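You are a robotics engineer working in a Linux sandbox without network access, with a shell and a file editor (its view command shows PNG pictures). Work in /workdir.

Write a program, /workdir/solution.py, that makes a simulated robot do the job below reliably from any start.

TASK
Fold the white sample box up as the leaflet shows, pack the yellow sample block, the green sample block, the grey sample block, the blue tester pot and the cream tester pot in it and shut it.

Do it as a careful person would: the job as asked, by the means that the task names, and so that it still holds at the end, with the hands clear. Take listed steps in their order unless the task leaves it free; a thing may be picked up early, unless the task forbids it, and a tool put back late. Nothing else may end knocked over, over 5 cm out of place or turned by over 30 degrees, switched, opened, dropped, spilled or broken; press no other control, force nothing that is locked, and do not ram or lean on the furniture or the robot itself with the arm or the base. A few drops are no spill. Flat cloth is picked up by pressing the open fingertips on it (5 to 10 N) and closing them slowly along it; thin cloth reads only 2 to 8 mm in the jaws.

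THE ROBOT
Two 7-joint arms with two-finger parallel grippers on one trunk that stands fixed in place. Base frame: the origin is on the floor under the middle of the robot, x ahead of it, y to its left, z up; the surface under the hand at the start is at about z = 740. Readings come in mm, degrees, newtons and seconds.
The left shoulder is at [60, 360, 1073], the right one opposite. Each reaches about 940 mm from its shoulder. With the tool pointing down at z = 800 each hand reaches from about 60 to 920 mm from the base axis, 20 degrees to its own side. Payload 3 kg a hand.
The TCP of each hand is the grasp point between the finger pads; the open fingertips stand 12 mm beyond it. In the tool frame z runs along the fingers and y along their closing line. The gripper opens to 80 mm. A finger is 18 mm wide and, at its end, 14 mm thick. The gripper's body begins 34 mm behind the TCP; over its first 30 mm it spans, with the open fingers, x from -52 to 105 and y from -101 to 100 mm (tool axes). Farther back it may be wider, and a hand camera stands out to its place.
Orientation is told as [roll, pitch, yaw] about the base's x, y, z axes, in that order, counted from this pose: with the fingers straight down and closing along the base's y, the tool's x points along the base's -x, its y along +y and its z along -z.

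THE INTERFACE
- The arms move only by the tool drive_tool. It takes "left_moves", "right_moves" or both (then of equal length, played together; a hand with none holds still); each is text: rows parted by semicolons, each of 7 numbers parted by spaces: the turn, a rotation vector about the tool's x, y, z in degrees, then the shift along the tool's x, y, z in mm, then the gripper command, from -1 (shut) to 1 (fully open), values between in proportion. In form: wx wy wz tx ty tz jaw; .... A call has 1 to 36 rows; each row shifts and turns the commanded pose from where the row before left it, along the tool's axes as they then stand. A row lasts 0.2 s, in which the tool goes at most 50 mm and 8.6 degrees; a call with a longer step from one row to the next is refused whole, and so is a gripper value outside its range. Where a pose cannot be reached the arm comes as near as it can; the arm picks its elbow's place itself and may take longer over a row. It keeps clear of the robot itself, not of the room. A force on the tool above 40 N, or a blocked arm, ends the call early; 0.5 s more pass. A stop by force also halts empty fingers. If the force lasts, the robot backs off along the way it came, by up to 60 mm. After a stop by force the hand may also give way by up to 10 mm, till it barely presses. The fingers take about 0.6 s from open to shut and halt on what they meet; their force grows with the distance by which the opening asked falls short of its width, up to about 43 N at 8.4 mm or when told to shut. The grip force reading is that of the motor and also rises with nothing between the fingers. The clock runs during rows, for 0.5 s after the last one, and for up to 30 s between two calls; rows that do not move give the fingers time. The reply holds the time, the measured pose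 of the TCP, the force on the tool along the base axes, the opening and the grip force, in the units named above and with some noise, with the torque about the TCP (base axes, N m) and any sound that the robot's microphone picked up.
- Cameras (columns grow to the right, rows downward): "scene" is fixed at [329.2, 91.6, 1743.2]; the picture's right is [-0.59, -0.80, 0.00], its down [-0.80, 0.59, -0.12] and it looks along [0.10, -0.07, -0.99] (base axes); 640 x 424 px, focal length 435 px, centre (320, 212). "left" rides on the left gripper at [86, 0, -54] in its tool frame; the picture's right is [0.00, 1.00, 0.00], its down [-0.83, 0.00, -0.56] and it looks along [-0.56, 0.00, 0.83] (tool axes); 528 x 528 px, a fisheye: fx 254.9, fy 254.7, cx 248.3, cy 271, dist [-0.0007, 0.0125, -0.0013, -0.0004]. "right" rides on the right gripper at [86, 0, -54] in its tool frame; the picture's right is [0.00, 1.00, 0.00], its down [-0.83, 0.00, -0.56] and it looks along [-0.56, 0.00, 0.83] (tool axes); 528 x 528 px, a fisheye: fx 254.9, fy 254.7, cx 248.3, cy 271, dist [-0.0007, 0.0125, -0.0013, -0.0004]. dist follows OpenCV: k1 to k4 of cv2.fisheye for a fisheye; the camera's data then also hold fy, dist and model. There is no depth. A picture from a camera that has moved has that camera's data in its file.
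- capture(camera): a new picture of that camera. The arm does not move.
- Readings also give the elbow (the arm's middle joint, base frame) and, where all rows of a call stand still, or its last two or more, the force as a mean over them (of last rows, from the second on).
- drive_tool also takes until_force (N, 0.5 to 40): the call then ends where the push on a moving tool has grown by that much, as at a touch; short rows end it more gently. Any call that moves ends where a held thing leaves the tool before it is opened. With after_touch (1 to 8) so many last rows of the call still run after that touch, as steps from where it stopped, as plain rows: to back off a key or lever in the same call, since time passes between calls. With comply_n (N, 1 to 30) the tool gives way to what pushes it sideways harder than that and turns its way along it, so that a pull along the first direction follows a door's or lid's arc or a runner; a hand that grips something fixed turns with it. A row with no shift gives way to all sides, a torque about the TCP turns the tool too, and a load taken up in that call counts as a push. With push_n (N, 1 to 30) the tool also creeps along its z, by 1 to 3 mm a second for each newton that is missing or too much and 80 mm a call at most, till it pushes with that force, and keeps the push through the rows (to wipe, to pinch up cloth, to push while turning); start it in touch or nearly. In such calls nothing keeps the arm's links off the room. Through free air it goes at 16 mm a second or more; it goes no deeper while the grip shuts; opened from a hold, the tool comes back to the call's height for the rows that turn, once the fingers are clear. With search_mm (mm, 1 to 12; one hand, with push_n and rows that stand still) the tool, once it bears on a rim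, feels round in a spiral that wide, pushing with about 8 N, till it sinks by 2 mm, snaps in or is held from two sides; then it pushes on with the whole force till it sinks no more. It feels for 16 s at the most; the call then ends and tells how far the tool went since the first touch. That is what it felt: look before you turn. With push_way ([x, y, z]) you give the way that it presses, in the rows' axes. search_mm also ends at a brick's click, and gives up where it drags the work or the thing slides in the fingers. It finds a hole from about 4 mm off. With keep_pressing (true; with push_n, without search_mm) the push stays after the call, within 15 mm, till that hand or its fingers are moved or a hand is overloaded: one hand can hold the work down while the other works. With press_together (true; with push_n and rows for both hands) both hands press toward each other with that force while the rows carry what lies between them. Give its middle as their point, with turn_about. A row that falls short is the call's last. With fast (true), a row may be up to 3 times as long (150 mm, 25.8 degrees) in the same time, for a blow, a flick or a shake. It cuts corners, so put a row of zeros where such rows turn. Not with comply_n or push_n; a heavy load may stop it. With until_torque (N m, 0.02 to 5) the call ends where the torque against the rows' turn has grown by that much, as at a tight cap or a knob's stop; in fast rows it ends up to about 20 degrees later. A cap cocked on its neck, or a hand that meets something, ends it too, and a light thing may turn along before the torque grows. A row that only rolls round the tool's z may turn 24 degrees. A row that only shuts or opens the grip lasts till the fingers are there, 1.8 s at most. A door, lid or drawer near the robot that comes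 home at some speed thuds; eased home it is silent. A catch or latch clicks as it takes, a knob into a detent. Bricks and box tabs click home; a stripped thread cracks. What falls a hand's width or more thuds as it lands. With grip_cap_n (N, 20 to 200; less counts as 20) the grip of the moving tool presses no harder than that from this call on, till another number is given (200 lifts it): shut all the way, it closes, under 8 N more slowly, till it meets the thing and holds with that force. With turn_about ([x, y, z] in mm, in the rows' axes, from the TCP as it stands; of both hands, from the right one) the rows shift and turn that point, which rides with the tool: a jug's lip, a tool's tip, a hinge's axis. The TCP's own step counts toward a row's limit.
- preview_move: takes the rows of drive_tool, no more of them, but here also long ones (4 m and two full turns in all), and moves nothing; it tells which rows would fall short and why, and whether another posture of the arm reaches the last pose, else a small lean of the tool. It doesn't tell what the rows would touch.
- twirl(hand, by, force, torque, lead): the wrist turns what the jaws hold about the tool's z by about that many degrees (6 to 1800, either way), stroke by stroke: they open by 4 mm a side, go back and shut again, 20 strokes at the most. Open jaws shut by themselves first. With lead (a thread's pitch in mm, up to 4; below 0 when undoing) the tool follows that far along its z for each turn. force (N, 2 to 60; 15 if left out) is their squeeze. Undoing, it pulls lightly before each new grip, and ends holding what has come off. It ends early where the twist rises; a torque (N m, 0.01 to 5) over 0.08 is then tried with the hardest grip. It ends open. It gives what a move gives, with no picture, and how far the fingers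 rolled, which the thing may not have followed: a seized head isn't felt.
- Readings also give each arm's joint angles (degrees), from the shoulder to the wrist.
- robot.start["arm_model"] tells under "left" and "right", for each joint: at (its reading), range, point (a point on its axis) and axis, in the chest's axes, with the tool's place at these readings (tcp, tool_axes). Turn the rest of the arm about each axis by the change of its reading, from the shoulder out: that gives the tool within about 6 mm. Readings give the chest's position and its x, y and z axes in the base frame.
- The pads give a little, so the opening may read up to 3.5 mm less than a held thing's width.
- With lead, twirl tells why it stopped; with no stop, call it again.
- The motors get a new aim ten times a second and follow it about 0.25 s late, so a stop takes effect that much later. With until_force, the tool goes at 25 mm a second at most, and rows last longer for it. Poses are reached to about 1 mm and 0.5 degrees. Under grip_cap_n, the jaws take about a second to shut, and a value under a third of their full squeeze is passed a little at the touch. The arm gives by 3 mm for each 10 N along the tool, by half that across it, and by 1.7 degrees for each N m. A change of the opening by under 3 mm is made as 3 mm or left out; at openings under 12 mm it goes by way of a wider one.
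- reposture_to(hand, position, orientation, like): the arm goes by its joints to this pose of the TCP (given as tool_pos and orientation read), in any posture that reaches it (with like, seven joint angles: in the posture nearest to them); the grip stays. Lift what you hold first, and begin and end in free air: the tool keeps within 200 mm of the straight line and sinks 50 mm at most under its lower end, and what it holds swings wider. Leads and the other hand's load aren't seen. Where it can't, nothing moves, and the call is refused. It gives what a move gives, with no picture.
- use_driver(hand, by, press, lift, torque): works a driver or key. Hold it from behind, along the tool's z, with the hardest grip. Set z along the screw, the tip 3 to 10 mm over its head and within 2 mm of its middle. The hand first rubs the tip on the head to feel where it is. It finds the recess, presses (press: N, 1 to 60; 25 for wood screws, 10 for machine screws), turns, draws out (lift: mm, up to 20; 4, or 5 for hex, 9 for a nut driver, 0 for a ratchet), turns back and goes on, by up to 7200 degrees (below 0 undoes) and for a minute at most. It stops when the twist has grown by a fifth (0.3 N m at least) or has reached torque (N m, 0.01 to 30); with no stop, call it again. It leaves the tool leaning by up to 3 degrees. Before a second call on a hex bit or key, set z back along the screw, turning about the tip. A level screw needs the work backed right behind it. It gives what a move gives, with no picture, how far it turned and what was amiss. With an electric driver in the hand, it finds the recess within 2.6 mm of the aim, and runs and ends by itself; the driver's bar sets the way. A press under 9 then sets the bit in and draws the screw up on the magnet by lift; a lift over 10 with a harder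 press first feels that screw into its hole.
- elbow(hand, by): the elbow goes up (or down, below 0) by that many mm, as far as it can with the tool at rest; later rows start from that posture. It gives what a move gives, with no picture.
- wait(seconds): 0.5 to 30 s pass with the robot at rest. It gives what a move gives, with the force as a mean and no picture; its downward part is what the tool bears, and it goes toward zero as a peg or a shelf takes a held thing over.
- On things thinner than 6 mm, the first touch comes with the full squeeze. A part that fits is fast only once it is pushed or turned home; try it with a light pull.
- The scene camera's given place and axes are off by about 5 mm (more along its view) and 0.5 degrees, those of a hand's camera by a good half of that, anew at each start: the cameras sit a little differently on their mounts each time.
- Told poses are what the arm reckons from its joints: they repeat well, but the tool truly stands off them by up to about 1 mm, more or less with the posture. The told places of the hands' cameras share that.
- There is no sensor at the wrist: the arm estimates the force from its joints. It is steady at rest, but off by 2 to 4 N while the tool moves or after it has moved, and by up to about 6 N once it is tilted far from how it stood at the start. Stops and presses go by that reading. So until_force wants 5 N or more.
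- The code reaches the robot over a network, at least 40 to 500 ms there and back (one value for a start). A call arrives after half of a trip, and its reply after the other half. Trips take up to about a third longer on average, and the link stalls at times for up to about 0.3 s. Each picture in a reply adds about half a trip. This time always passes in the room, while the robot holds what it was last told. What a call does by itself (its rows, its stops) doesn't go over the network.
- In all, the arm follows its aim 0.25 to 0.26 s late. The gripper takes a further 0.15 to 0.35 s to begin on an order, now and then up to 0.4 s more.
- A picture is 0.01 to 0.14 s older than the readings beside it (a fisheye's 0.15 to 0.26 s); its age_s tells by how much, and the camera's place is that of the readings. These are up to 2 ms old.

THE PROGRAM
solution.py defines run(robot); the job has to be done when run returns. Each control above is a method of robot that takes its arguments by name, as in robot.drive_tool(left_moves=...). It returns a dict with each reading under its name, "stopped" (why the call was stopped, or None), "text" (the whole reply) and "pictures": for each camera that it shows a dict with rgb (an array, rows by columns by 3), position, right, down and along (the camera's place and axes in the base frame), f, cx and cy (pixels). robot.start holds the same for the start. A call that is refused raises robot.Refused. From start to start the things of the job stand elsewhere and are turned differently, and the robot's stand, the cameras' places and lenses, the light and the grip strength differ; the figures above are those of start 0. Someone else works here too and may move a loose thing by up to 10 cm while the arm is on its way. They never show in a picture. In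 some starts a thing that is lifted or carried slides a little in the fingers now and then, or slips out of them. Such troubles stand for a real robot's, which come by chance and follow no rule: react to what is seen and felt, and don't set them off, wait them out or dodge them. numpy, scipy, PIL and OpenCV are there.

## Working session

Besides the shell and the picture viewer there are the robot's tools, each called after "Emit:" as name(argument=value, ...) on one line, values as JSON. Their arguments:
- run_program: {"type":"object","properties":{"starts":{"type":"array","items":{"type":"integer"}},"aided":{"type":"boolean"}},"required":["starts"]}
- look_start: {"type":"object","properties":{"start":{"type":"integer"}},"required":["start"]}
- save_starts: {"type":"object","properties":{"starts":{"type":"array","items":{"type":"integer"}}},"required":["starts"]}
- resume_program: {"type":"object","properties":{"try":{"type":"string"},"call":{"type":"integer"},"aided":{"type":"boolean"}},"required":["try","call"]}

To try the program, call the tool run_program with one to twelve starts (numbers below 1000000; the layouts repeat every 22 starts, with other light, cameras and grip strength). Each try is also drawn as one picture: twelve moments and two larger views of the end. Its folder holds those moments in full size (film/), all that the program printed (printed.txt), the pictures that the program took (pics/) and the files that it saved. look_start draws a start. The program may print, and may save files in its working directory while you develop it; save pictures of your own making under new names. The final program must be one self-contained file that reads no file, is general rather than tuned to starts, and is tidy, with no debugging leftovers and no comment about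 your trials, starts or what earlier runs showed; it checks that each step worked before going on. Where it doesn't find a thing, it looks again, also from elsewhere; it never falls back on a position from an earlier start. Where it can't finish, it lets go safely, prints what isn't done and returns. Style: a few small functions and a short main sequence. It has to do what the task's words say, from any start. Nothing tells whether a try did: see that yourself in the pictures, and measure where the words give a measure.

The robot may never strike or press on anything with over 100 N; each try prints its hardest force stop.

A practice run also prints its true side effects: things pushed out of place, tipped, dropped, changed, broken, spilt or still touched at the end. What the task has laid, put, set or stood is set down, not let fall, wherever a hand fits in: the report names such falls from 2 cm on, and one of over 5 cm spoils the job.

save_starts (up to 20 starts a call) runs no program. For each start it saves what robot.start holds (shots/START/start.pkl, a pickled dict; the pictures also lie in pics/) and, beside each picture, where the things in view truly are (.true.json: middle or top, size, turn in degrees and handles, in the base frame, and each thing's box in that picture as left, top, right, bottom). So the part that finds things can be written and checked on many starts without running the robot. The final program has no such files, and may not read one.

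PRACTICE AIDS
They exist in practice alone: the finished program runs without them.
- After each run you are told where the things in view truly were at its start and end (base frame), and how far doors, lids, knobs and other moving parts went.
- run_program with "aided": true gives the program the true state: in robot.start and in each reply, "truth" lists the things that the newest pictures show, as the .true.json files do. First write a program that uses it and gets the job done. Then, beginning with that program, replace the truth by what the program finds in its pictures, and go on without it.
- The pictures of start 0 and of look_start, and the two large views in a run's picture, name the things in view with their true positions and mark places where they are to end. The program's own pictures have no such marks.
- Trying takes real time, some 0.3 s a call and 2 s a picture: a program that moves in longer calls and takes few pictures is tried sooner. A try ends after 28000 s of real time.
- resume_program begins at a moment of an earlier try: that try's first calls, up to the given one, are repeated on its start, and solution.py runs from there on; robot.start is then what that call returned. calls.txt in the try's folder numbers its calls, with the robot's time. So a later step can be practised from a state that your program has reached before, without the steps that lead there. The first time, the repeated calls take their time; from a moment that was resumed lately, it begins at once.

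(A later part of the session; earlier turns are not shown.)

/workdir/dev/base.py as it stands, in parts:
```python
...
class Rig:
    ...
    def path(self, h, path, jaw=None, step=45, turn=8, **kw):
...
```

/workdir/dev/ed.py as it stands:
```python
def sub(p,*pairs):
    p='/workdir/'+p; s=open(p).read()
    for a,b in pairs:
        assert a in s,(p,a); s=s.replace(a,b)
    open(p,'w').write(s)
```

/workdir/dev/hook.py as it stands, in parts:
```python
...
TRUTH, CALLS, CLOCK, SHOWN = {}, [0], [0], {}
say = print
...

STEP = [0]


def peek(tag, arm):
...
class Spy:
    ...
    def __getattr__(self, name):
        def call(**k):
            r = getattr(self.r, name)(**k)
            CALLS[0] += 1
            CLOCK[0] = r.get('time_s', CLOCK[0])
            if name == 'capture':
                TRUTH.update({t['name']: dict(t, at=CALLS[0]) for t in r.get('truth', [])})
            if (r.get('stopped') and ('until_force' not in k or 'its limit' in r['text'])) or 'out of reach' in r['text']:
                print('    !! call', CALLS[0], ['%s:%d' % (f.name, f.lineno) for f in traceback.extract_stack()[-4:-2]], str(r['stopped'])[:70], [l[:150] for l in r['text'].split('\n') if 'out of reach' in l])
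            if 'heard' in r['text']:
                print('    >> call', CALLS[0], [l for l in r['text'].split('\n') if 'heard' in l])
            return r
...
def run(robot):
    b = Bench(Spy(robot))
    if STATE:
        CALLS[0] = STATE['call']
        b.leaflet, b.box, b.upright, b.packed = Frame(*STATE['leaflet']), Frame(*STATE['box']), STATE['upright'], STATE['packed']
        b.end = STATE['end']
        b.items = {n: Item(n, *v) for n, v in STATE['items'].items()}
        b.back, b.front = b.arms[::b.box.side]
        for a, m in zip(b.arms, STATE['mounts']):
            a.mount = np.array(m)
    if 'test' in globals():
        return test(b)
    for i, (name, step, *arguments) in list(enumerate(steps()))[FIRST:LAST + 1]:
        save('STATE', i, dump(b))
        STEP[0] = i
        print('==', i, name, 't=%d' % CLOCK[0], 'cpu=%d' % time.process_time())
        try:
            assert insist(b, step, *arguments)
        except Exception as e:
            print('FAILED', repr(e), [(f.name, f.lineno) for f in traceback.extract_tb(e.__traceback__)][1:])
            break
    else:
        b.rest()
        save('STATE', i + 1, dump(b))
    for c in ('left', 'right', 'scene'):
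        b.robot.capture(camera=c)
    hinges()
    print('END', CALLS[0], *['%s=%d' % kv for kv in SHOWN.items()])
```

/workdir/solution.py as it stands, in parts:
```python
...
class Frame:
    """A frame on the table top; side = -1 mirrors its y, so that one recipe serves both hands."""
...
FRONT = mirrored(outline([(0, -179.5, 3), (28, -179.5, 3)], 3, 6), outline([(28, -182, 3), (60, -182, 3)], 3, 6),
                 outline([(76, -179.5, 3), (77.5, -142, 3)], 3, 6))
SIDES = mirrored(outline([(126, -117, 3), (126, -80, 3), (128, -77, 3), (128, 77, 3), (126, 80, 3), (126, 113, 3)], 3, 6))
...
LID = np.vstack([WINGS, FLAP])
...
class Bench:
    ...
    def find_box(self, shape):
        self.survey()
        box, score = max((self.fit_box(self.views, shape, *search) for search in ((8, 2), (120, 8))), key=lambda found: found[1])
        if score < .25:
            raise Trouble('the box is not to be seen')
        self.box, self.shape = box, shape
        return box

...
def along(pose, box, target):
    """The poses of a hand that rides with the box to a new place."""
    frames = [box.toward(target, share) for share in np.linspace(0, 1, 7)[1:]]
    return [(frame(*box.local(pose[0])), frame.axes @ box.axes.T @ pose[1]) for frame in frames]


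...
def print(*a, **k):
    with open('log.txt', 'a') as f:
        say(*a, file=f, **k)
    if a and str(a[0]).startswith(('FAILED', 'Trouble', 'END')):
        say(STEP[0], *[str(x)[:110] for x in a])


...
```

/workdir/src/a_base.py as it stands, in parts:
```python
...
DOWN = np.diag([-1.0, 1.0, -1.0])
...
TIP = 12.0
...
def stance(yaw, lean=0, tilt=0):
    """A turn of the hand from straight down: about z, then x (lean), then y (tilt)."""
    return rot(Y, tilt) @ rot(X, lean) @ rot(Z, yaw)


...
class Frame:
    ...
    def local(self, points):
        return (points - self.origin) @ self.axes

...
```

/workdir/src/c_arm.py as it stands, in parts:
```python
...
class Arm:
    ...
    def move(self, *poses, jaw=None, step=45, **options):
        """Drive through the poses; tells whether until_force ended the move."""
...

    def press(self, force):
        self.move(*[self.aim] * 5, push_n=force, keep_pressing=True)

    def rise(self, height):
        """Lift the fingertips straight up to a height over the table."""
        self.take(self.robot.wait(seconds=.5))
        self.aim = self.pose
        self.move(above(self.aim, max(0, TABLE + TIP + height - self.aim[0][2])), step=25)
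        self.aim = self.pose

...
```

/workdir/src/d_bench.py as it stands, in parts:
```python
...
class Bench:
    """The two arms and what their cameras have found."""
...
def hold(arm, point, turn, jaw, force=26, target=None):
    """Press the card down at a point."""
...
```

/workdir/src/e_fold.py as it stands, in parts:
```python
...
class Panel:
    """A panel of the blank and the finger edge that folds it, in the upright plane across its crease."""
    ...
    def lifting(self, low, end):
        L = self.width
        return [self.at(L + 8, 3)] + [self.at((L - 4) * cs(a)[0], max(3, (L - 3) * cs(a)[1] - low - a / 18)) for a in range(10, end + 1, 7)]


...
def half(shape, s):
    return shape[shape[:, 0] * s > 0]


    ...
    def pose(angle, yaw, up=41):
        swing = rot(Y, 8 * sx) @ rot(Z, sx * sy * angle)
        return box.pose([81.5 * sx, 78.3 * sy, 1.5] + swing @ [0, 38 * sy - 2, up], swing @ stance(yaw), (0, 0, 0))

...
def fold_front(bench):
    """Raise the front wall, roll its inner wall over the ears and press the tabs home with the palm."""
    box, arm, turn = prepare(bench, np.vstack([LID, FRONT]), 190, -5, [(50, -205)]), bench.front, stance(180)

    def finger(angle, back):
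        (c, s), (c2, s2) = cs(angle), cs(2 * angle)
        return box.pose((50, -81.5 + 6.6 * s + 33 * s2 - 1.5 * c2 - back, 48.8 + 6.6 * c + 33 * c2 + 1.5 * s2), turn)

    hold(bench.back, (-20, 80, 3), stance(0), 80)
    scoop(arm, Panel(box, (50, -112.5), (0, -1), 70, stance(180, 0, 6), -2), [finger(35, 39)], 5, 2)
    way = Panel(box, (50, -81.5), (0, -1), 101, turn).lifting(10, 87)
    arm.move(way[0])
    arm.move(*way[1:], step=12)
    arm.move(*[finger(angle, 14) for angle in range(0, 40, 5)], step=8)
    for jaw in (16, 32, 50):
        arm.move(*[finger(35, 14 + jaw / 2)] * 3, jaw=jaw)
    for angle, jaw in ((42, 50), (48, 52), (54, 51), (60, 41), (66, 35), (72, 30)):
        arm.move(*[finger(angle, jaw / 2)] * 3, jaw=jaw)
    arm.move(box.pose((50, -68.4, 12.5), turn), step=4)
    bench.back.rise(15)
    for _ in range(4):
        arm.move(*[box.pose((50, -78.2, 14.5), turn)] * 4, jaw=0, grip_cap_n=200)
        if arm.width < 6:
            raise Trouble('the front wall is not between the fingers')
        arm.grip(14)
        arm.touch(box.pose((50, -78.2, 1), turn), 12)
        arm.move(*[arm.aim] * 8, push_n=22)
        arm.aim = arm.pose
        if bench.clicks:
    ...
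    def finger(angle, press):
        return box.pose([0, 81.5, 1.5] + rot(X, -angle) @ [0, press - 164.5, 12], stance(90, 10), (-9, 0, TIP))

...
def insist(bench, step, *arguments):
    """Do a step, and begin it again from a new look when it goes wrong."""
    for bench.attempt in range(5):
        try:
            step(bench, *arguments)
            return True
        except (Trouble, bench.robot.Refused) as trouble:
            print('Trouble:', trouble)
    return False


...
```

View /workdir/runs/064_start16/film.png

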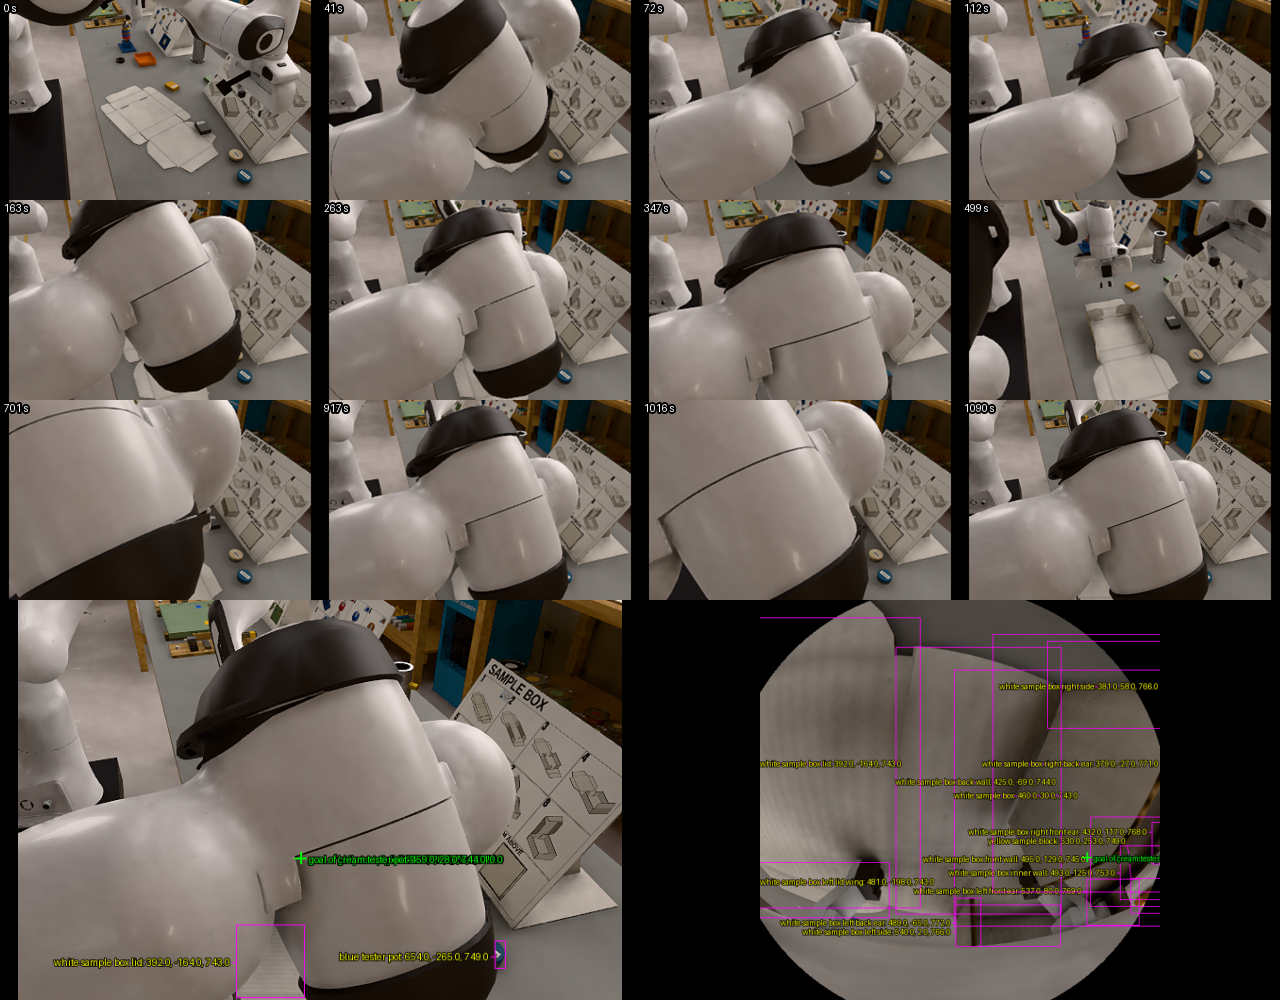

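```bash
cd /workdir; python3 - <<'E'
import sys; sys.path.insert(0,'dev')
from ed import sub
sub('dev/hook.py',("            if name == 'capture':\n","""            if name != 'capture' and BENCH and BENCH[0].box:
                b, f = BENCH[0], [f for f in traceback.extract_stack() if f.name not in ('call', 'move', 'grip', 'touch', 'press', 'g')][-1]
                line = '%d %s:%d ' % (CALLS[0], f.name, f.lineno)
                for tag, a in (('F', b.front), ('B', b.back)) if hasattr(b, 'front') else ():
                    p, o = np.array(r[a.name + '_tool_pos']), r[a.name + '_orientation']
                    p = b.box.local(p + (Rotation.from_euler('xyz', o, degrees=True).as_matrix() @ DOWN)[:, 2] * TIP)
                    if p[2] < 300:
                        line += '%s(%.1f %.1f %.1f) w%.1f f[%d %d %d] ' % (tag, *p, r[a.name + '_gripper_width'], *np.round(np.array(r[a.name + '_wrist_force']) @ b.box.axes))
                say(line + str(r['stopped'] or '')[:260], file=open('replies.txt', 'a'))
            if name == 'capture':
"""),("STEP = [0]\n","STEP, BENCH = [0], []\n"),("    b = Bench(Spy(robot))\n","    b = Bench(Spy(robot))\n    BENCH.append(b)\n"))
E
sed -n '30,56p' runs/064_start0/log.txt | grep -v items | cut -c1-150; echo; sed -n '1,41p' runs/064_start16/log.txt | grep -v 'items 4$' | cut -c1-150
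```

```text
    scoop 0.3 -3.2 6.1 -1.0
    call 209 box [449.5 -25.6  -4.8] 104:0.36 4:0.36 8:0.66 120:0.66 (1.5 -0.6 0.2)
== 2 fold a side up t=364 cpu=75
    call 213 box [449.6 -25.5  -4.8] 4:0.06 8:0.67 120:0.66 (1.6 -0.5 0.2)
    scoop 0.3 -4.1 5.4 -0.6
    call 248 box [448.3 -27.2  -5.7] 104:0.42 4:0.43 8:0.67 120:0.67 (1.3 -0.2 0.3) lbe=-7 lfe=-7 ls=85
== 3 fold an ear in t=454 cpu=85
    call 252 box [448.1 -27.2  -5.7] 4:-0.00 8:0.66 120:0.66 (1.1 -0.2 0.3)
    call 271 box [451.9 -10.2  -4.3] 104:0.61 4:0.61 8:0.68 120:0.68 (0.9 -1.2 -0.3) rs=84
== 4 fold an ear in t=545 cpu=105
    call 301 box [452.7 -10.8  -4.1] 104:0.75 4:0.75 8:0.69 120:0.69 (0.7 -0.8 -0.1) rfe=85
== 5 fold an ear in t=608 cpu=114
    call 331 box [452.8 -11.8  -4.1] 104:0.75 4:0.75 8:0.68 120:0.68 (0.8 -0.8 -0.1) rs=82
== 6 fold an ear in t=674 cpu=123
    call 361 box [453.4 -11.2  -4.4] 104:0.75 4:0.75 8:0.68 120:0.68 (0.4 -0.2 -0.4) lfe=85 ls=81 rbe=85
== 7 fold the front wall t=740 cpu=135
    call 391 box [454.1 -11.1  -4.5] 104:0.76 4:0.76 8:0.67 120:0.67 (1.1 -1.1 0.5)
    scoop 0.3 -0.4 4.9 -0.9
    !! call 419 ['insist:954', 'fold_front:839'] stopped in row 1 (left hand): the force on the tool passed its limit a []

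== 0 find the blank t=0 cpu=0
    leaflet [733.6 -24.1 -94.4] 9.2
    end 388
    mount [ 3.3 -1.   2.3  1.1 -0.3  0.4]
    mount [-1.4 -1.9  2.6 -1.4 -0.1  1. ]
    leaflet [733.1 -22.8 -94. ] 9.1
== 1 fold a side up t=55 cpu=11
    call 38 box [469.8 126.9  18.8] 8:0.64 120:0.64 (-0.2 0.9 -0.2)
    took grey sample block right 54.5 grey(-0.0 1.2 0.6)
    call 58 box [470.1 126.5  18.8] 8:0.74 120:0.73 (0.1 0.5 -0.2)
    call 77 box [473.   39.    2.8] 104:0.56 4:0.56 8:0.15 120:0.75 (0.0 0.0 -0.2)
    call 96 box [474.9  29.   -2. ] 104:0.61 4:0.61 8:0.77 120:0.77 (-0.1 0.0 0.0)
    scoop -0.0 -1.1 5.4 -2.4
    call 129 box [477.2  29.9  -2.3] 104:0.41 4:0.41 8:0.75 120:0.75 (0.2 0.9 -0.3)
== 2 fold a side up t=237 cpu=46
    call 133 box [476.9  29.4  -2.2] 4:0.00 8:0.75 120:0.75 (-0.1 0.4 -0.2)
    scoop -0.1 -4.2 5.1 -3.1
    call 168 box [475.5  31.9  -1.3] 104:0.39 4:0.39 8:0.75 120:0.75 (0.5 -0.1 -0.3) rbe=-7 rfe=-7 rs=85
== 3 fold an ear in t=325 cpu=56
    call 172 box [475.5  31.9  -1.2] 4:0.04 8:0.75 120:0.74 (0.5 -0.1 -0.2)
    call 191 box [473.5  10.2  -2.9] 104:0.55 4:0.55 8:0.77 120:0.77 (0.5 0.2 0.1) ls=84
== 4 fold an ear in t=413 cpu=75
    call 221 box [475.3  11.2  -3.2] 104:0.82 4:0.82 8:0.77 120:0.77 (0.3 0.2 -0.2) lfe=86
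== 5 fold an ear in t=479 cpu=85
    call 251 box [474.5  11.9  -3.1] 104:0.81 4:0.81 8:0.77 120:0.77 (0.5 0.9 -0.1) ls=82
== 6 fold an ear in t=544 cpu=96
    call 281 box [475.   11.4  -3.1] 104:0.86 4:0.86 8:0.77 120:0.77 (0.0 0.4 -0.1) lbe=85 rfe=85 rs=82
== 7 fold the front wall t=606 cpu=104
    call 311 box [475.6  10.9  -2.9] 104:0.86 4:0.87 8:0.78 120:0.78 (0.6 -0.1 0.1)
    scoop 0.1 -0.7 5.0 -1.0
```

```bash
cd /workdir; cp src/e_fold.py /tmp/e_bak.py; python3 - <<'E'
import sys; sys.path.insert(0,'dev')
from ed import sub
sub('src/e_fold.py',("        arm.move(*[finger(angle, jaw / 2)] * 3, jaw=jaw)\n","        arm.move(*[finger(angle, jaw / 2)] * 3, jaw=jaw)\n        peek(angle, arm)\n"),
("    arm.move(box.pose((50, -68.4, 12.5), turn), step=4)\n","    arm.move(box.pose((50, -68.4, 12.5), turn), step=4)\n    peek('down', arm)\n"),
("for bench.attempt in range(5)","for bench.attempt in range(1)"))
E
PEEK=1 ./mk 64:0 7 7
```

```text
resume 064_start0 call 382
```

Emit:
resume_program(try="064_start0", call=382, aided=true)

```text
start 0: the program ran to its end; ended at 850 s after 80 calls; force stops 2, the hardest at 40 N; side effects: none; picture: runs/065_start0/film.png
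truly, at the start (base frame, mm): white sample box middle [379.0, 91.0, 742.0], turned -19.0 degrees; yellow sample block middle [633.0, 239.0, 749.0], turned 62.0 degrees; white sample box inside top [379.0, 92.0, 743.0], turned -19.0 degrees; green sample block middle [595.0, 147.0, 749.0], turned -93.0 degrees; grey sample block middle [646.0, 64.0, 749.0], turned -69.0 degrees; blue tester pot middle [531.0, -122.0, 749.0], turned 6.0 degrees; cream tester pot middle [524.0, -201.0, 749.0], turned -131.0 degrees; white sample box lid flap middle [477.0, 375.0, 741.0], turned to -0.0 degrees (shut 90.0, open 0.0); leaflet middle [811.0, 24.0, 873.0], turned -94.0 degrees; white sample box right lid wing middle [537.0, 256.0, 741.0], turned to 0.0 degrees (shut 90.0, open 0.0); white sample box lid middle [446.0, 285.0, 741.0], turned to 0.1 degrees (shut 90.0, open 0.0); utility room door lever middle [866.0, -491.0, 1021.0], turned to -0.0 degrees (shut 0.0, open 40.0); white sample box right front ear middle [443.0, -45.0, 742.0], turned to 0.0 degrees (shut 90.0, open 0.0); sprayer pump barrel middle [804.0, 493.0, 815.0], turned -60.0 degrees; white sample box right back ear middle [512.0, 155.0, 742.0], turned to -0.0 degrees (shut 90.0, open 0.0); white sample box left lid wing middle [357.0, 319.0, 741.0], turned to 0.0 degrees (shut 90.0, open 0.0)
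truly, at the end (base frame, mm): white sample box middle [453.0, -11.0, 742.0], turned -4.0 degrees; yellow sample block middle [633.0, 239.0, 749.0], turned 62.0 degrees; white sample box inside top [453.0, -10.0, 743.0], turned -4.0 degrees; green sample block middle [674.0, 146.0, 749.0], turned -4.0 degrees; grey sample block middle [646.0, 64.0, 749.0], turned -69.0 degrees; blue tester pot middle [656.0, -124.0, 749.0], turned -5.0 degrees; cream tester pot middle [650.0, -204.0, 749.0], turned -130.0 degrees; utility room door lever middle [866.0, -491.0, 1021.0], turned to -0.0 degrees (shut 0.0, open 40.0); white sample box right lid wing middle [564.0, 189.0, 742.0], turned to 0.1 degrees (shut 90.0, open 0.0); white sample box lid flap middle [476.0, 289.0, 742.0], turned to 0.0 degrees (shut 90.0, open 0.0); white sample box lid middle [469.0, 193.0, 741.0], turned to -0.0 degrees (shut 90.0, open 0.0); white sample box wall top middle [447.0, -90.0, 789.0], turned to 89.2 degrees (shut 90.0, open 0.0); white sample box right front ear middle [499.0, -93.0, 765.0], turned to 89.6 degrees (shut 90.0, open 0.0); sprayer pump barrel middle [804.0, 493.0, 815.0], turned -60.0 degrees; white sample box right back ear middle [514.0, 65.0, 765.0], turned to 84.9 degrees (shut 90.0, open 0.0); white sample box front wall middle [447.0, -93.0, 765.0], turned to 89.4 degrees (shut 90.0, open 0.0)
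truly, parts that move: white sample box lid flap turns from 90 (shut) to 0 (open) degrees: -0 at the start, -0 to -0 on the way, 0 at the end; white sample box right lid wing turns from 90 (shut) to 0 (open) degrees: 0 at the start, 0 to 0.1 on the way, 0.1 at the end; white sample box lid turns from 90 (shut) to 0 (open) degrees: 0.1 at the start, 0 to 1.5 on the way, -0 at the end; utility room door lever turns from 0 (shut) to 40 (open) degrees: -0 at the start, -0 to -0 on the way, -0 at the end; white sample box right front ear turns from 90 (shut) to 0 (open) degrees: 0 at the start, -12.5 to 145.9 on the way, 89.6 at the end; white sample box right back ear turns from 90 (shut) to 0 (open) degrees: -0 at the start, -12.5 to 146.3 on the way, 84.9 at the end; white sample box left lid wing turns from 90 (shut) to 0 (open) degrees: 0 at the start, 0 to 0.1 on the way, 0.1 at the end; white sample box back wall turns from 90 (shut) to 0 (open) degrees: -0.1 at the start, -2 to 0.1 on the way, -0 at the end
7 END 462 rbe=85 rfe=90 fw=88 iw=53 lbe=85 lfe=85 ls=90 rs=90 wt=89
```

```bash
cd /workdir; cat runs/065_start0/log.txt | cut -c1-150; grep -v 'wait\|look\|peek' runs/065_start0/replies.txt | cut -c1-250 | tail -36
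```

```text
== 7 fold the front wall t=0 cpu=1
    call 391 box [453.9 -11.2  -4.5] 8:0.69 120:0.69 (0.9 -1.2 0.5) rbe=85 rfe=85
    items 4
    scoop 0.3 -0.4 4.9 -0.6
      42 tip [ 49.8 -69.7  59.5] w 49.7 F [ 0. -1.  2.] fw=90 iw=8 lbe=85 lfe=85 ls=84 rfe=106 rs=84 wt=73
      48 tip [ 49.8 -69.   52.8] w 52.7 F [0. 2. 4.] iw=11 ls=87 rs=87 wt=76
      54 tip [ 49.7 -69.7  45.8] w 49.9 F [-1.  3.  7.] ls=90 rfe=102 rs=90 wt=89
      60 tip [ 49.9 -65.9  40.6] w 41.0 F [ 1.  2. 10.] iw=20 rfe=100 rs=92
      66 tip [ 50.1 -65.9  34.5] w 35.6 F [1. 1. 5.] fw=88 iw=32 rfe=90 rs=90 wt=94
      72 tip [ 49.4 -68.9  27.2] w 31.9 F [-0.  2.  5.] iw=39 wt=97
      down tip [ 50.2 -69.1  14.8] w 29.2 F [-1.  2.  5.] iw=53
    >> call 447 ['heard: click, click']
 wt=89
END 462 rbe=85 rfe=90 fw=88 iw=53 lbe=85 lfe=85 ls=90 rs=90 wt=89
403 scoop:748 F(40.9 -203.1 6.0) w0.0 f[-1 2 0] B(-19.9 79.9 3.2) w79.9 f[-4 6 25] 
404 scoop:749 F(41.7 -203.2 1.7) w0.0 f[-2 0 6] B(-19.9 79.9 3.2) w79.9 f[-4 6 25] 
405 scoop:752 F(42.0 -196.3 1.8) w0.0 f[-2 -7 7] B(-19.8 79.9 3.2) w79.9 f[-4 6 25] 
406 scoop:752 F(42.0 -196.0 1.8) w0.0 f[-1 -12 7] B(-19.8 79.9 3.2) w79.9 f[-4 6 25] 
407 scoop:767 F(42.2 -174.5 51.1) w0.0 f[2 -3 2] B(-19.8 80.1 3.2) w79.9 f[-4 6 25] 
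408 scoop:769 F(41.0 -205.0 55.3) w0.0 f[0 1 2] B(-19.8 80.1 3.2) w79.9 f[-4 7 26] 
409 fold_front:833 F(50.2 -204.8 3.3) w0.0 f[-1 3 2] B(-19.8 80.0 3.2) w79.9 f[-4 6 26] 
410 fold_front:834 F(50.5 -101.9 83.6) w0.0 f[1 0 3] B(-19.7 80.0 3.2) w79.9 f[-4 6 25] 
411 fold_front:835 F(49.8 -61.6 67.6) w0.0 f[-4 2 6] B(-19.7 80.0 3.2) w79.9 f[-4 6 25] 
412 fold_front:837 F(49.7 -69.8 67.1) w15.8 f[-1 0 5] B(-19.7 80.0 3.2) w79.9 f[-4 6 25] 
413 fold_front:837 F(49.5 -76.8 68.0) w31.9 f[-3 0 4] B(-19.7 80.0 3.2) w79.9 f[-3 6 25] 
414 fold_front:837 F(49.8 -86.5 68.1) w49.9 f[-1 2 4] B(-19.7 80.0 3.2) w79.9 f[-4 6 25] 
415 fold_front:839 F(49.8 -69.7 59.5) w49.7 f[0 -1 2] B(-19.7 80.0 3.2) w79.9 f[-4 6 25] 
419 fold_front:839 F(49.8 -69.0 52.8) w52.7 f[0 2 4] B(-19.7 80.0 3.2) w79.9 f[-3 6 25] 
423 fold_front:839 F(49.7 -69.7 45.8) w49.9 f[-1 4 7] B(-19.7 80.0 3.2) w79.9 f[-4 6 25] 
427 fold_front:839 F(49.9 -65.9 40.6) w41.0 f[1 2 10] B(-19.7 79.7 3.2) w79.9 f[-3 5 24] 
431 fold_front:839 F(50.1 -65.9 34.5) w35.6 f[1 2 10] B(-19.6 79.6 3.2) w79.7 f[-4 6 28] 
435 fold_front:839 F(49.4 -68.9 27.2) w31.9 f[0 1 5] B(-19.4 79.4 3.1) w79.7 f[-4 5 25] 
439 fold_front:841 F(50.2 -69.1 14.8) w29.2 f[-1 2 6] B(-19.4 79.4 3.1) w79.7 f[-3 5 24] 
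443 rise:318 F(50.2 -69.0 14.5) w29.2 f[-1 2 5] B(-19.4 79.4 3.1) w79.7 f[-4 5 25] 
444 rise:320 F(50.2 -69.0 13.8) w29.2 f[-1 2 4] B(-20.0 79.9 6.5) w79.7 f[-1 -1 1] 
445 fold_front:845 F(49.3 -78.7 15.1) w9.2 f[0 2 -1] B(-20.1 79.8 6.5) w79.7 f[-1 -1 1] 
446 fold_front:848 F(49.9 -78.4 14.9) w14.2 f[0 0 0] B(-20.2 79.7 6.5) w79.7 f[-1 -1 1] 
447 fold_front:849 F(50.3 -78.0 4.8) w14.2 f[-3 -1 8] B(-20.3 79.7 6.6) w79.7 f[-1 -1 1] 
448 fold_front:850 F(50.6 -76.8 3.9) w14.2 f[-4 -4 23] B(-20.5 79.7 6.7) w79.7 f[-1 -1 2] 
449 fold_front:853 F(50.6 -76.6 4.1) w40.1 f[-3 0 0] B(-20.2 79.7 6.5) w79.7 f[-1 -1 2] 
450 rise:318 F(50.6 -76.6 4.1) w40.1 f[-3 0 0] B(-20.2 79.7 6.5) w79.7 f[-1 -1 2] 
451 rise:320 F(50.6 -76.6 4.2) w40.1 f[-2 0 0] B(-20.8 79.5 119.9) w79.7 f[0 -1 -1] 
452 rise:318 F(50.6 -76.6 4.1) w40.1 f[-2 0 0] B(-20.8 79.4 119.6) w79.7 f[-1 -1 0] 
453 rise:320 F(49.0 -77.5 111.1) w40.1 f[-2 0 0] B(-20.8 79.5 119.6) w79.7 f[-1 0 0] 
454 rise:318 F(49.2 -77.7 110.6) w40.1 f[-2 -1 1] B(-20.8 79.4 119.6) w79.7 f[-1 -1 0] 
455 rise:320 F(49.2 -77.7 110.6) w40.1 f[-2 -1 1] B(-20.8 79.3 119.6) w79.7 f[0 0 0] 
456 go:361 F(49.4 -77.8 110.6) w40.1 f[-1 0 1] 
457 rise:318 F(49.4 -77.8 110.6) w40.1 f[-1 0 1] 
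458 rise:320 F(49.3 -77.8 120.2) w40.1 f[0 1 1] 
459 go:361 
```

```bash
cd /workdir; python3 - <<'E'
import sys; sys.path.insert(0,'dev')
from ed import sub
sub('src/e_fold.py',("hold(bench.back, (-20, 80, 3), stance(0), 80)","hold(bench.back, (0, 81, 47), stance(-90), 66)"),
("    bench.back.rise(15)\n","    bench.back.rise(60)\n"),
("    way = Panel(box, (50, -81.5), (0, -1), 101, turn).lifting(10, 87)\n","    peek('scoop', arm)\n    way = Panel(box, (50, -81.5), (0, -1), 101, turn).lifting(10, 87)\n"))
E
PEEK=1 ./mk 64:0 7 7
```

```text
resume 064_start0 call 382
```

Emit:
resume_program(try="064_start0", call=382, aided=true)

```text
start 0: the program ran to its end; ended at 854 s after 87 calls; force stops 0; side effects: none; picture: runs/066_start0/film.png
truly, at the start (base frame, mm): white sample box middle [379.0, 91.0, 742.0], turned -19.0 degrees; yellow sample block middle [633.0, 239.0, 749.0], turned 62.0 degrees; white sample box inside top [379.0, 92.0, 743.0], turned -19.0 degrees; green sample block middle [595.0, 147.0, 749.0], turned -93.0 degrees; grey sample block middle [646.0, 64.0, 749.0], turned -69.0 degrees; blue tester pot middle [531.0, -122.0, 749.0], turned 6.0 degrees; cream tester pot middle [524.0, -201.0, 749.0], turned -131.0 degrees; white sample box lid flap middle [477.0, 375.0, 741.0], turned to -0.0 degrees (shut 90.0, open 0.0); leaflet middle [811.0, 24.0, 873.0], turned -94.0 degrees; white sample box right lid wing middle [537.0, 256.0, 741.0], turned to 0.0 degrees (shut 90.0, open 0.0); white sample box lid middle [446.0, 285.0, 741.0], turned to 0.1 degrees (shut 90.0, open 0.0); utility room door lever middle [866.0, -491.0, 1021.0], turned to -0.0 degrees (shut 0.0, open 40.0); white sample box right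 front ear middle [443.0, -45.0, 742.0], turned to 0.0 degrees (shut 90.0, open 0.0); sprayer pump barrel middle [804.0, 493.0, 815.0], turned -60.0 degrees; white sample box right back ear middle [512.0, 155.0, 742.0], turned to -0.0 degrees (shut 90.0, open 0.0); white sample box left lid wing middle [357.0, 319.0, 741.0], turned to 0.0 degrees (shut 90.0, open 0.0)
truly, at the end (base frame, mm): white sample box middle [454.0, -12.0, 742.0], turned -5.0 degrees; yellow sample block middle [633.0, 239.0, 749.0], turned 62.0 degrees; white sample box inside top [454.0, -10.0, 743.0], turned -5.0 degrees; green sample block middle [674.0, 146.0, 749.0], turned -4.0 degrees; grey sample block middle [646.0, 64.0, 749.0], turned -69.0 degrees; blue tester pot middle [656.0, -124.0, 749.0], turned -5.0 degrees; cream tester pot middle [650.0, -204.0, 749.0], turned -130.0 degrees; utility room door lever middle [866.0, -491.0, 1021.0], turned to -0.0 degrees (shut 0.0, open 40.0); white sample box right lid wing middle [566.0, 188.0, 742.0], turned to 0.1 degrees (shut 90.0, open 0.0); white sample box lid flap middle [479.0, 288.0, 742.0], turned to 0.0 degrees (shut 90.0, open 0.0); white sample box lid middle [471.0, 193.0, 741.0], turned to -0.0 degrees (shut 90.0, open 0.0); white sample box wall top middle [448.0, -90.0, 789.0], turned to 83.9 degrees (shut 90.0, open 0.0); white sample box right front ear middle [500.0, -94.0, 766.0], turned to 89.6 degrees (shut 90.0, open 0.0); sprayer pump barrel middle [804.0, 493.0, 815.0], turned -60.0 degrees; white sample box right back ear middle [516.0, 64.0, 765.0], turned to 86.1 degrees (shut 90.0, open 0.0); white sample box front wall middle [447.0, -93.0, 765.0], turned to 89.4 degrees (shut 90.0, open 0.0)
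truly, parts that move: white sample box lid flap turns from 90 (shut) to 0 (open) degrees: -0 at the start, -0 to -0 on the way, 0 at the end; white sample box right lid wing turns from 90 (shut) to 0 (open) degrees: 0 at the start, 0 to 0.1 on the way, 0.1 at the end; white sample box lid turns from 90 (shut) to 0 (open) degrees: 0.1 at the start, -0 to 0.1 on the way, -0 at the end; utility room door lever turns from 0 (shut) to 40 (open) degrees: -0 at the start, -0 to -0 on the way, -0 at the end; white sample box right front ear turns from 90 (shut) to 0 (open) degrees: 0 at the start, 0 to 106 on the way, 89.6 at the end; white sample box right back ear turns from 90 (shut) to 0 (open) degrees: -0 at the start, -0 to 88.6 on the way, 86.1 at the end; white sample box left lid wing turns from 90 (shut) to 0 (open) degrees: 0 at the start, 0 to 0.1 on the way, 0.1 at the end; white sample box wall top turns from 90 (shut) to 0 (open) degrees: -0.3 at the start, -0.3 to 83.9 on the way, 83.9 at the end
7 END 469 rbe=86 rfe=89 lbe=87 lfe=89 ls=85 rs=86 wt=84 fw=89 iw=89
```

```bash
cd /workdir; cat runs/066_start0/log.txt | cut -c1-150; grep -v 'wait\|look\|peek' runs/066_start0/replies.txt | cut -c1-250 | sed -n '6,32p'
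```

```text
== 7 fold the front wall t=0 cpu=0
    call 391 box [453.9 -11.2  -4.6] 8:0.68 120:0.68 (0.9 -1.2 0.4) rbe=85 rfe=85
    items 4
    scoop 0.3 -0.2 4.9 -0.1
      scoop tip [  41.3 -204.3   55.6] w 0.0 F [-1.  1.  2.] lbe=87 lfe=85 ls=85 rbe=88 rs=83 wt=8
      42 tip [ 50.2 -70.2  59.2] w 49.9 F [-2. -2.  3.] fw=85 iw=8 lfe=97 rfe=102 wt=77
      48 tip [ 50.2 -69.4  54.3] w 52.9 F [1. 1. 6.] fw=87 iw=17 rfe=105 rs=85 wt=73
      54 tip [ 50.2 -67.2  49.8] w 50.0 F [ 1.  4. 13.] iw=29 lfe=99 wt=68
      60 tip [ 50.1 -64.6  43. ] w 40.1 F [-1.  4. 13.] iw=59 lfe=92 rfe=101 rs=88 wt=54
      66 tip [ 49.9 -67.1  32. ] w 35.1 F [1. 2. 5.] iw=70 lfe=89 rfe=89 rs=86 wt=62
      72 tip [ 49.8 -69.2  27. ] w 30.2 F [-1.  2.  4.] iw=80
      down tip [ 49.8 -67.8  14.3] w 30.4 F [-1.  1.  3.] iw=89
    >> call 454 ['heard: click, click']
 fw=89 rbe=86 wt=84
END 469 rbe=86 rfe=89 lbe=87 lfe=89 ls=85 rs=86 wt=84 fw=89 iw=89
392 go:361 B(-0.0 81.1 142.0) w24.5 f[-1 0 2] 
393 approach:371 B(0.1 81.5 141.9) w65.9 f[-1 0 1] 
398 hold:660 B(-0.5 80.8 54.6) w65.9 f[0 0 2] 
399 hold:661 B(0.3 80.4 48.6) w65.7 f[0 -2 2] stopped in row 6 (left hand): the force on the tool changed by as much as was asked; the commanded pose now lies on the row's line, as far along as the tool got
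400 hold:663 B(0.5 80.1 46.2) w63.7 f[-2 2 24] 
401 go:361 F(40.6 -203.2 96.2) w79.7 f[-1 0 1] B(0.8 79.9 45.9) w63.5 f[-2 1 26] 
402 approach:371 F(40.4 -203.3 96.1) w0.0 f[0 0 2] B(0.9 79.8 45.9) w63.5 f[-2 0 26] 
403 scoop:748 F(40.9 -203.4 6.7) w0.0 f[-1 1 0] B(0.9 79.8 46.0) w63.5 f[-2 0 26] 
404 scoop:749 F(41.5 -203.4 1.7) w0.0 f[-2 0 4] B(0.9 79.8 45.9) w63.5 f[-2 0 26] 
405 scoop:752 F(42.0 -196.5 1.9) w0.0 f[-2 -8 5] B(0.9 79.8 45.9) w63.5 f[-2 0 26] 
406 scoop:752 F(42.1 -196.2 1.9) w0.0 f[-2 -12 5] B(0.9 79.9 45.9) w63.5 f[-2 0 26] 
407 scoop:767 F(42.3 -174.3 52.1) w0.0 f[0 -3 3] B(1.0 79.9 46.1) w63.7 f[-2 2 25] 
408 scoop:769 F(41.3 -204.3 55.6) w0.0 f[-1 1 2] B(1.0 79.6 46.1) w63.7 f[-2 2 25] 
412 fold_front:834 F(49.6 -205.1 3.4) w0.0 f[0 3 0] B(1.2 79.5 46.0) w63.7 f[-2 0 25] 
413 fold_front:835 F(49.9 -101.6 83.4) w0.0 f[-1 -2 3] B(1.1 79.5 46.0) w63.7 f[-2 0 25] 
414 fold_front:836 F(50.2 -62.4 67.7) w0.0 f[-1 1 2] B(1.2 79.5 46.0) w63.7 f[-2 0 25] 
415 fold_front:838 F(50.1 -69.6 67.7) w15.8 f[-2 3 2] B(1.1 79.3 45.9) w63.5 f[-1 -1 26] 
416 fold_front:838 F(49.8 -77.7 68.0) w31.9 f[-1 2 4] B(1.1 79.4 45.9) w63.5 f[-1 0 26] 
417 fold_front:838 F(49.9 -86.5 67.2) w49.9 f[0 1 3] B(1.0 79.4 45.9) w63.5 f[-1 -1 26] 
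418 fold_front:840 F(50.2 -70.2 59.2) w49.9 f[-2 -2 3] B(0.9 79.4 45.6) w63.2 f[-1 0 25] 
422 fold_front:840 F(50.2 -69.4 54.3) w52.9 f[0 2 7] B(0.6 79.4 45.6) w62.6 f[-2 -1 24] 
426 fold_front:840 F(50.2 -67.2 49.8) w50.0 f[1 4 13] B(0.2 79.6 44.8) w61.9 f[-3 1 26] 
430 fold_front:840 F(50.1 -64.6 43.0) w40.1 f[1 5 15] B(-0.5 79.2 44.9) w62.3 f[-3 0 26] 
434 fold_front:840 F(49.9 -67.1 32.0) w35.1 f[1 2 5] B(1.4 79.0 45.4) w63.0 f[0 0 27] 
438 fold_front:840 F(49.8 -69.2 27.0) w30.2 f[-1 3 4] B(1.4 79.0 45.0) w62.5 f[0 -1 26] 
442 fold_front:842 F(49.8 -67.8 14.3) w30.4 f[-1 0 4] B(1.3 79.1 44.6) w62.1 f[0 -1 25] 
446 rise:318 F(49.8 -67.8 14.1) w30.4 f[-1 1 3] B(1.3 79.2 44.6) w62.1 f[0 -1 25] 
```

```bash
cd /workdir; python3 - <<'E'
import sys; sys.path.insert(0,'dev')
from ed import sub
sub('src/e_fold.py',("    hold(bench.back, (0, 81, 47), stance(-90), 66)\n","    hold(bench.back, (0, 81, 48), stance(-90), 78)\n    for jaw in (70, 63):\n        bench.back.press(26, jaw)\n        peek(jaw, bench.back)\n"))
sub('src/c_arm.py',("    def press(self, force):\n        self.move(*[self.aim] * 5, push_n=force","    def press(self, force, jaw=None):\n        self.move(*[self.aim] * 5, jaw=jaw, push_n=force"))
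E
PEEK=1 ./mk 64:0 7 7
```

```text
resume 064_start0 call 382
```

Emit:
resume_program(try="064_start0", call=382, aided=true)

```text
start 0: the program ran to its end; ended at 853 s after 91 calls; force stops 0; side effects: none; picture: runs/067_start0/film.png
truly, at the start (base frame, mm): white sample box middle [379.0, 91.0, 742.0], turned -19.0 degrees; yellow sample block middle [633.0, 239.0, 749.0], turned 62.0 degrees; white sample box inside top [379.0, 92.0, 743.0], turned -19.0 degrees; green sample block middle [595.0, 147.0, 749.0], turned -93.0 degrees; grey sample block middle [646.0, 64.0, 749.0], turned -69.0 degrees; blue tester pot middle [531.0, -122.0, 749.0], turned 6.0 degrees; cream tester pot middle [524.0, -201.0, 749.0], turned -131.0 degrees; white sample box lid flap middle [477.0, 375.0, 741.0], turned to -0.0 degrees (shut 90.0, open 0.0); leaflet middle [811.0, 24.0, 873.0], turned -94.0 degrees; white sample box right lid wing middle [537.0, 256.0, 741.0], turned to 0.0 degrees (shut 90.0, open 0.0); white sample box lid middle [446.0, 285.0, 741.0], turned to 0.1 degrees (shut 90.0, open 0.0); utility room door lever middle [866.0, -491.0, 1021.0], turned to -0.0 degrees (shut 0.0, open 40.0); white sample box right front ear middle [443.0, -45.0, 742.0], turned to 0.0 degrees (shut 90.0, open 0.0); sprayer pump barrel middle [804.0, 493.0, 815.0], turned -60.0 degrees; white sample box right back ear middle [512.0, 155.0, 742.0], turned to -0.0 degrees (shut 90.0, open 0.0); white sample box left lid wing middle [357.0, 319.0, 741.0], turned to 0.0 degrees (shut 90.0, open 0.0)
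truly, at the end (base frame, mm): white sample box middle [453.0, -11.0, 742.0], turned -5.0 degrees; yellow sample block middle [633.0, 239.0, 749.0], turned 62.0 degrees; white sample box inside top [453.0, -9.0, 743.0], turned -5.0 degrees; green sample block middle [674.0, 146.0, 749.0], turned -4.0 degrees; grey sample block middle [646.0, 64.0, 749.0], turned -69.0 degrees; blue tester pot middle [656.0, -124.0, 749.0], turned -5.0 degrees; cream tester pot middle [650.0, -204.0, 749.0], turned -130.0 degrees; utility room door lever middle [866.0, -491.0, 1021.0], turned to -0.0 degrees (shut 0.0, open 40.0); white sample box right lid wing middle [565.0, 190.0, 742.0], turned to 0.1 degrees (shut 90.0, open 0.0); white sample box lid flap middle [477.0, 289.0, 742.0], turned to 0.0 degrees (shut 90.0, open 0.0); white sample box lid middle [470.0, 194.0, 741.0], turned to -0.0 degrees (shut 90.0, open 0.0); white sample box wall top middle [447.0, -89.0, 789.0], turned to 89.1 degrees (shut 90.0, open 0.0); white sample box right front ear middle [499.0, -93.0, 765.0], turned to 89.6 degrees (shut 90.0, open 0.0); sprayer pump barrel middle [804.0, 493.0, 815.0], turned -60.0 degrees; white sample box right back ear middle [515.0, 65.0, 765.0], turned to 86.6 degrees (shut 90.0, open 0.0); white sample box front wall middle [447.0, -92.0, 765.0], turned to 89.4 degrees (shut 90.0, open 0.0)
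truly, parts that move: white sample box lid flap turns from 90 (shut) to 0 (open) degrees: -0 at the start, -0 to -0 on the way, 0 at the end; white sample box right lid wing turns from 90 (shut) to 0 (open) degrees: 0 at the start, 0 to 0.1 on the way, 0.1 at the end; white sample box lid turns from 90 (shut) to 0 (open) degrees: 0.1 at the start, -0 to 0.1 on the way, -0 at the end; utility room door lever turns from 0 (shut) to 40 (open) degrees: -0 at the start, -0 to -0 on the way, -0 at the end; white sample box right front ear turns from 90 (shut) to 0 (open) degrees: 0 at the start, 0 to 90.5 on the way, 89.6 at the end; white sample box right back ear turns from 90 (shut) to 0 (open) degrees: -0 at the start, -0 to 93.1 on the way, 86.6 at the end; white sample box left lid wing turns from 90 (shut) to 0 (open) degrees: 0 at the start, 0 to 0.1 on the way, 0.1 at the end; white sample box wall top turns from 90 (shut) to 0 (open) degrees: -0.3 at the start, -0.3 to 97.5 on the way, 89.1 at the end
7 END 473 rbe=87 rfe=89 lbe=90 lfe=89 ls=92 rs=92 wt=89 fw=88 iw=54
```

```bash
cd /workdir; cat runs/067_start0/log.txt | cut -c1-150; grep -v 'wait\|look\|peek' runs/067_start0/replies.txt | cut -c1-100 | sed -n '4,32p' | awk 'NR<6 || NR%3==0'
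```

```text
== 7 fold the front wall t=0 cpu=0
    call 391 box [454.1 -11.   -4.6] 8:0.69 120:0.69 (1.1 -1.0 0.4) rbe=85 rfe=85
    items 4
      70 tip [ 0.3 80.5 47.7] w 70.2 F [-3.  2. 25.] lbe=88 lfe=85 ls=89 rbe=87 rs=86
      63 tip [ 0.2 80.5 45.4] w 64.1 F [-2.  1. 25.] ls=92 rs=90
    scoop 0.2 0.1 4.8 -1.5
      scoop tip [  40.1 -204.5   55. ] w 0.0 F [0. 0. 2.] lbe=90 rbe=90 wt=8
      42 tip [ 49.2 -69.3  59.1] w 49.9 F [ 0. -0.  0.] fw=82 iw=8 lfe=89 rbe=93 rfe=89 rs=92 wt=82
      48 tip [ 49.3 -69.5  52.2] w 52.9 F [-2.  2.  0.] wt=88
      54 tip [ 49.4 -69.   45.7] w 50.0 F [-2.  3.  3.] iw=12 wt=94
      60 tip [ 49.9 -65.8  39.7] w 41.8 F [-2.  1. 10.] iw=30 wt=86
      66 tip [ 50.1 -66.8  32. ] w 34.7 F [1. 2. 7.] fw=86 iw=47 wt=84
      72 tip [ 49.4 -68.4  26.4] w 29.9 F [-1.  2.  6.] fw=88 wt=94
      down tip [ 49.9 -67.2  13.9] w 29.9 F [-0.  2.  3.] iw=54 wt=98
    >> call 458 ['heard: click, click']
 rbe=87 wt=89
END 473 rbe=87 rfe=89 lbe=90 lfe=89 ls=92 rs=92 wt=89 fw=88 iw=54
386 rise:320 F(0.3 -139.9 120.7) w79.7 f[-3 2 1] 
387 go:361 
392 go:361 B(0.5 80.2 143.3) w24.5 f[1 0 2] 
393 approach:371 B(-0.3 81.4 143.3) w77.8 f[-1 -1 1] 
398 hold:660 B(-0.6 82.4 54.8) w77.8 f[1 -1 1] 
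399 hold:661 B(-0.5 81.6 50.8) w77.8 f[0 0 2] stopped in row 5 (left hand): the force on the tool ch
405 fold_front:832 B(0.2 80.5 45.4) w64.1 f[-3 1 25] 
411 scoop:748 F(40.2 -202.8 6.1) w0.0 f[-1 0 2] B(0.5 80.0 45.4) w64.3 f[-1 0 25] 
414 scoop:752 F(41.4 -196.5 1.8) w0.0 f[-2 -13 7] B(0.4 80.2 45.4) w64.3 f[-1 1 25] 
420 fold_front:837 F(48.7 -204.3 3.0) w0.0 f[-3 3 1] B(0.4 80.1 45.2) w64.3 f[-2 1 26] 
423 fold_front:841 F(49.7 -69.1 67.8) w15.8 f[-1 1 3] B(1.0 79.3 43.9) w60.8 f[0 -1 26] 
426 fold_front:843 F(49.2 -69.3 59.1) w49.9 f[0 0 0] B(1.0 79.2 43.9) w61.0 f[0 -1 26] 
438 fold_front:843 F(49.9 -65.8 39.7) w41.8 f[-2 0 10] B(1.1 79.3 43.9) w61.0 f[1 0 27] 
```

```bash
cd /workdir; cp /tmp/e_bak.py src/e_fold.py; python3 - <<'E'
import sys; sys.path.insert(0,'dev')
from ed import sub
sub('src/e_fold.py',("    hold(bench.back, (-20, 80, 3), stance(0), 80)\n","    hold(bench.back, (0, 81, 48), stance(-90), 78)\n    bench.back.press(26, 67)\n"),
("    bench.back.rise(15)\n","    bench.back.rise(60)\n"),
('"""Raise the front wall, roll its inner wall over the ears and press the tabs home with the palm."""','"""With the sides drawn upright by their back ears, roll the front wall over and press its tabs home."""'))
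E
./mk 64:16 2 2; cat >> solution.py <<'E'
def test(b):
    box = b.find_box(np.vstack([LID, FRONT, half(SIDES, 1)]))
    arm = b.back
    for k, (f, step) in enumerate([(6, 10), (6, 10), (10, 10), (10, 10), (10, 3), (10, 3), (14, 10), (14, 10), (14, 3), (14, 3), (18, 10), (18, 10)]):
        box = b.box
        t = Frame(*box(0, 80 - 160 * (k % 2), 0)[:2], box.yaw, box.side)
        try:
            hold(arm, (0, 150, 2), stance(-90), 80, f, t)
            arm.move(*along(arm.aim, box, t), step=step, push_n=f)
        except Trouble as e:
            print(e)
        new = b.find_box(b.shape)
        print('SLIDE', f, step, np.round(box.local(new.origin), 1), round(new.yaw - box.yaw, 1))
E
```

```text
resume 064_start16 call 129
```

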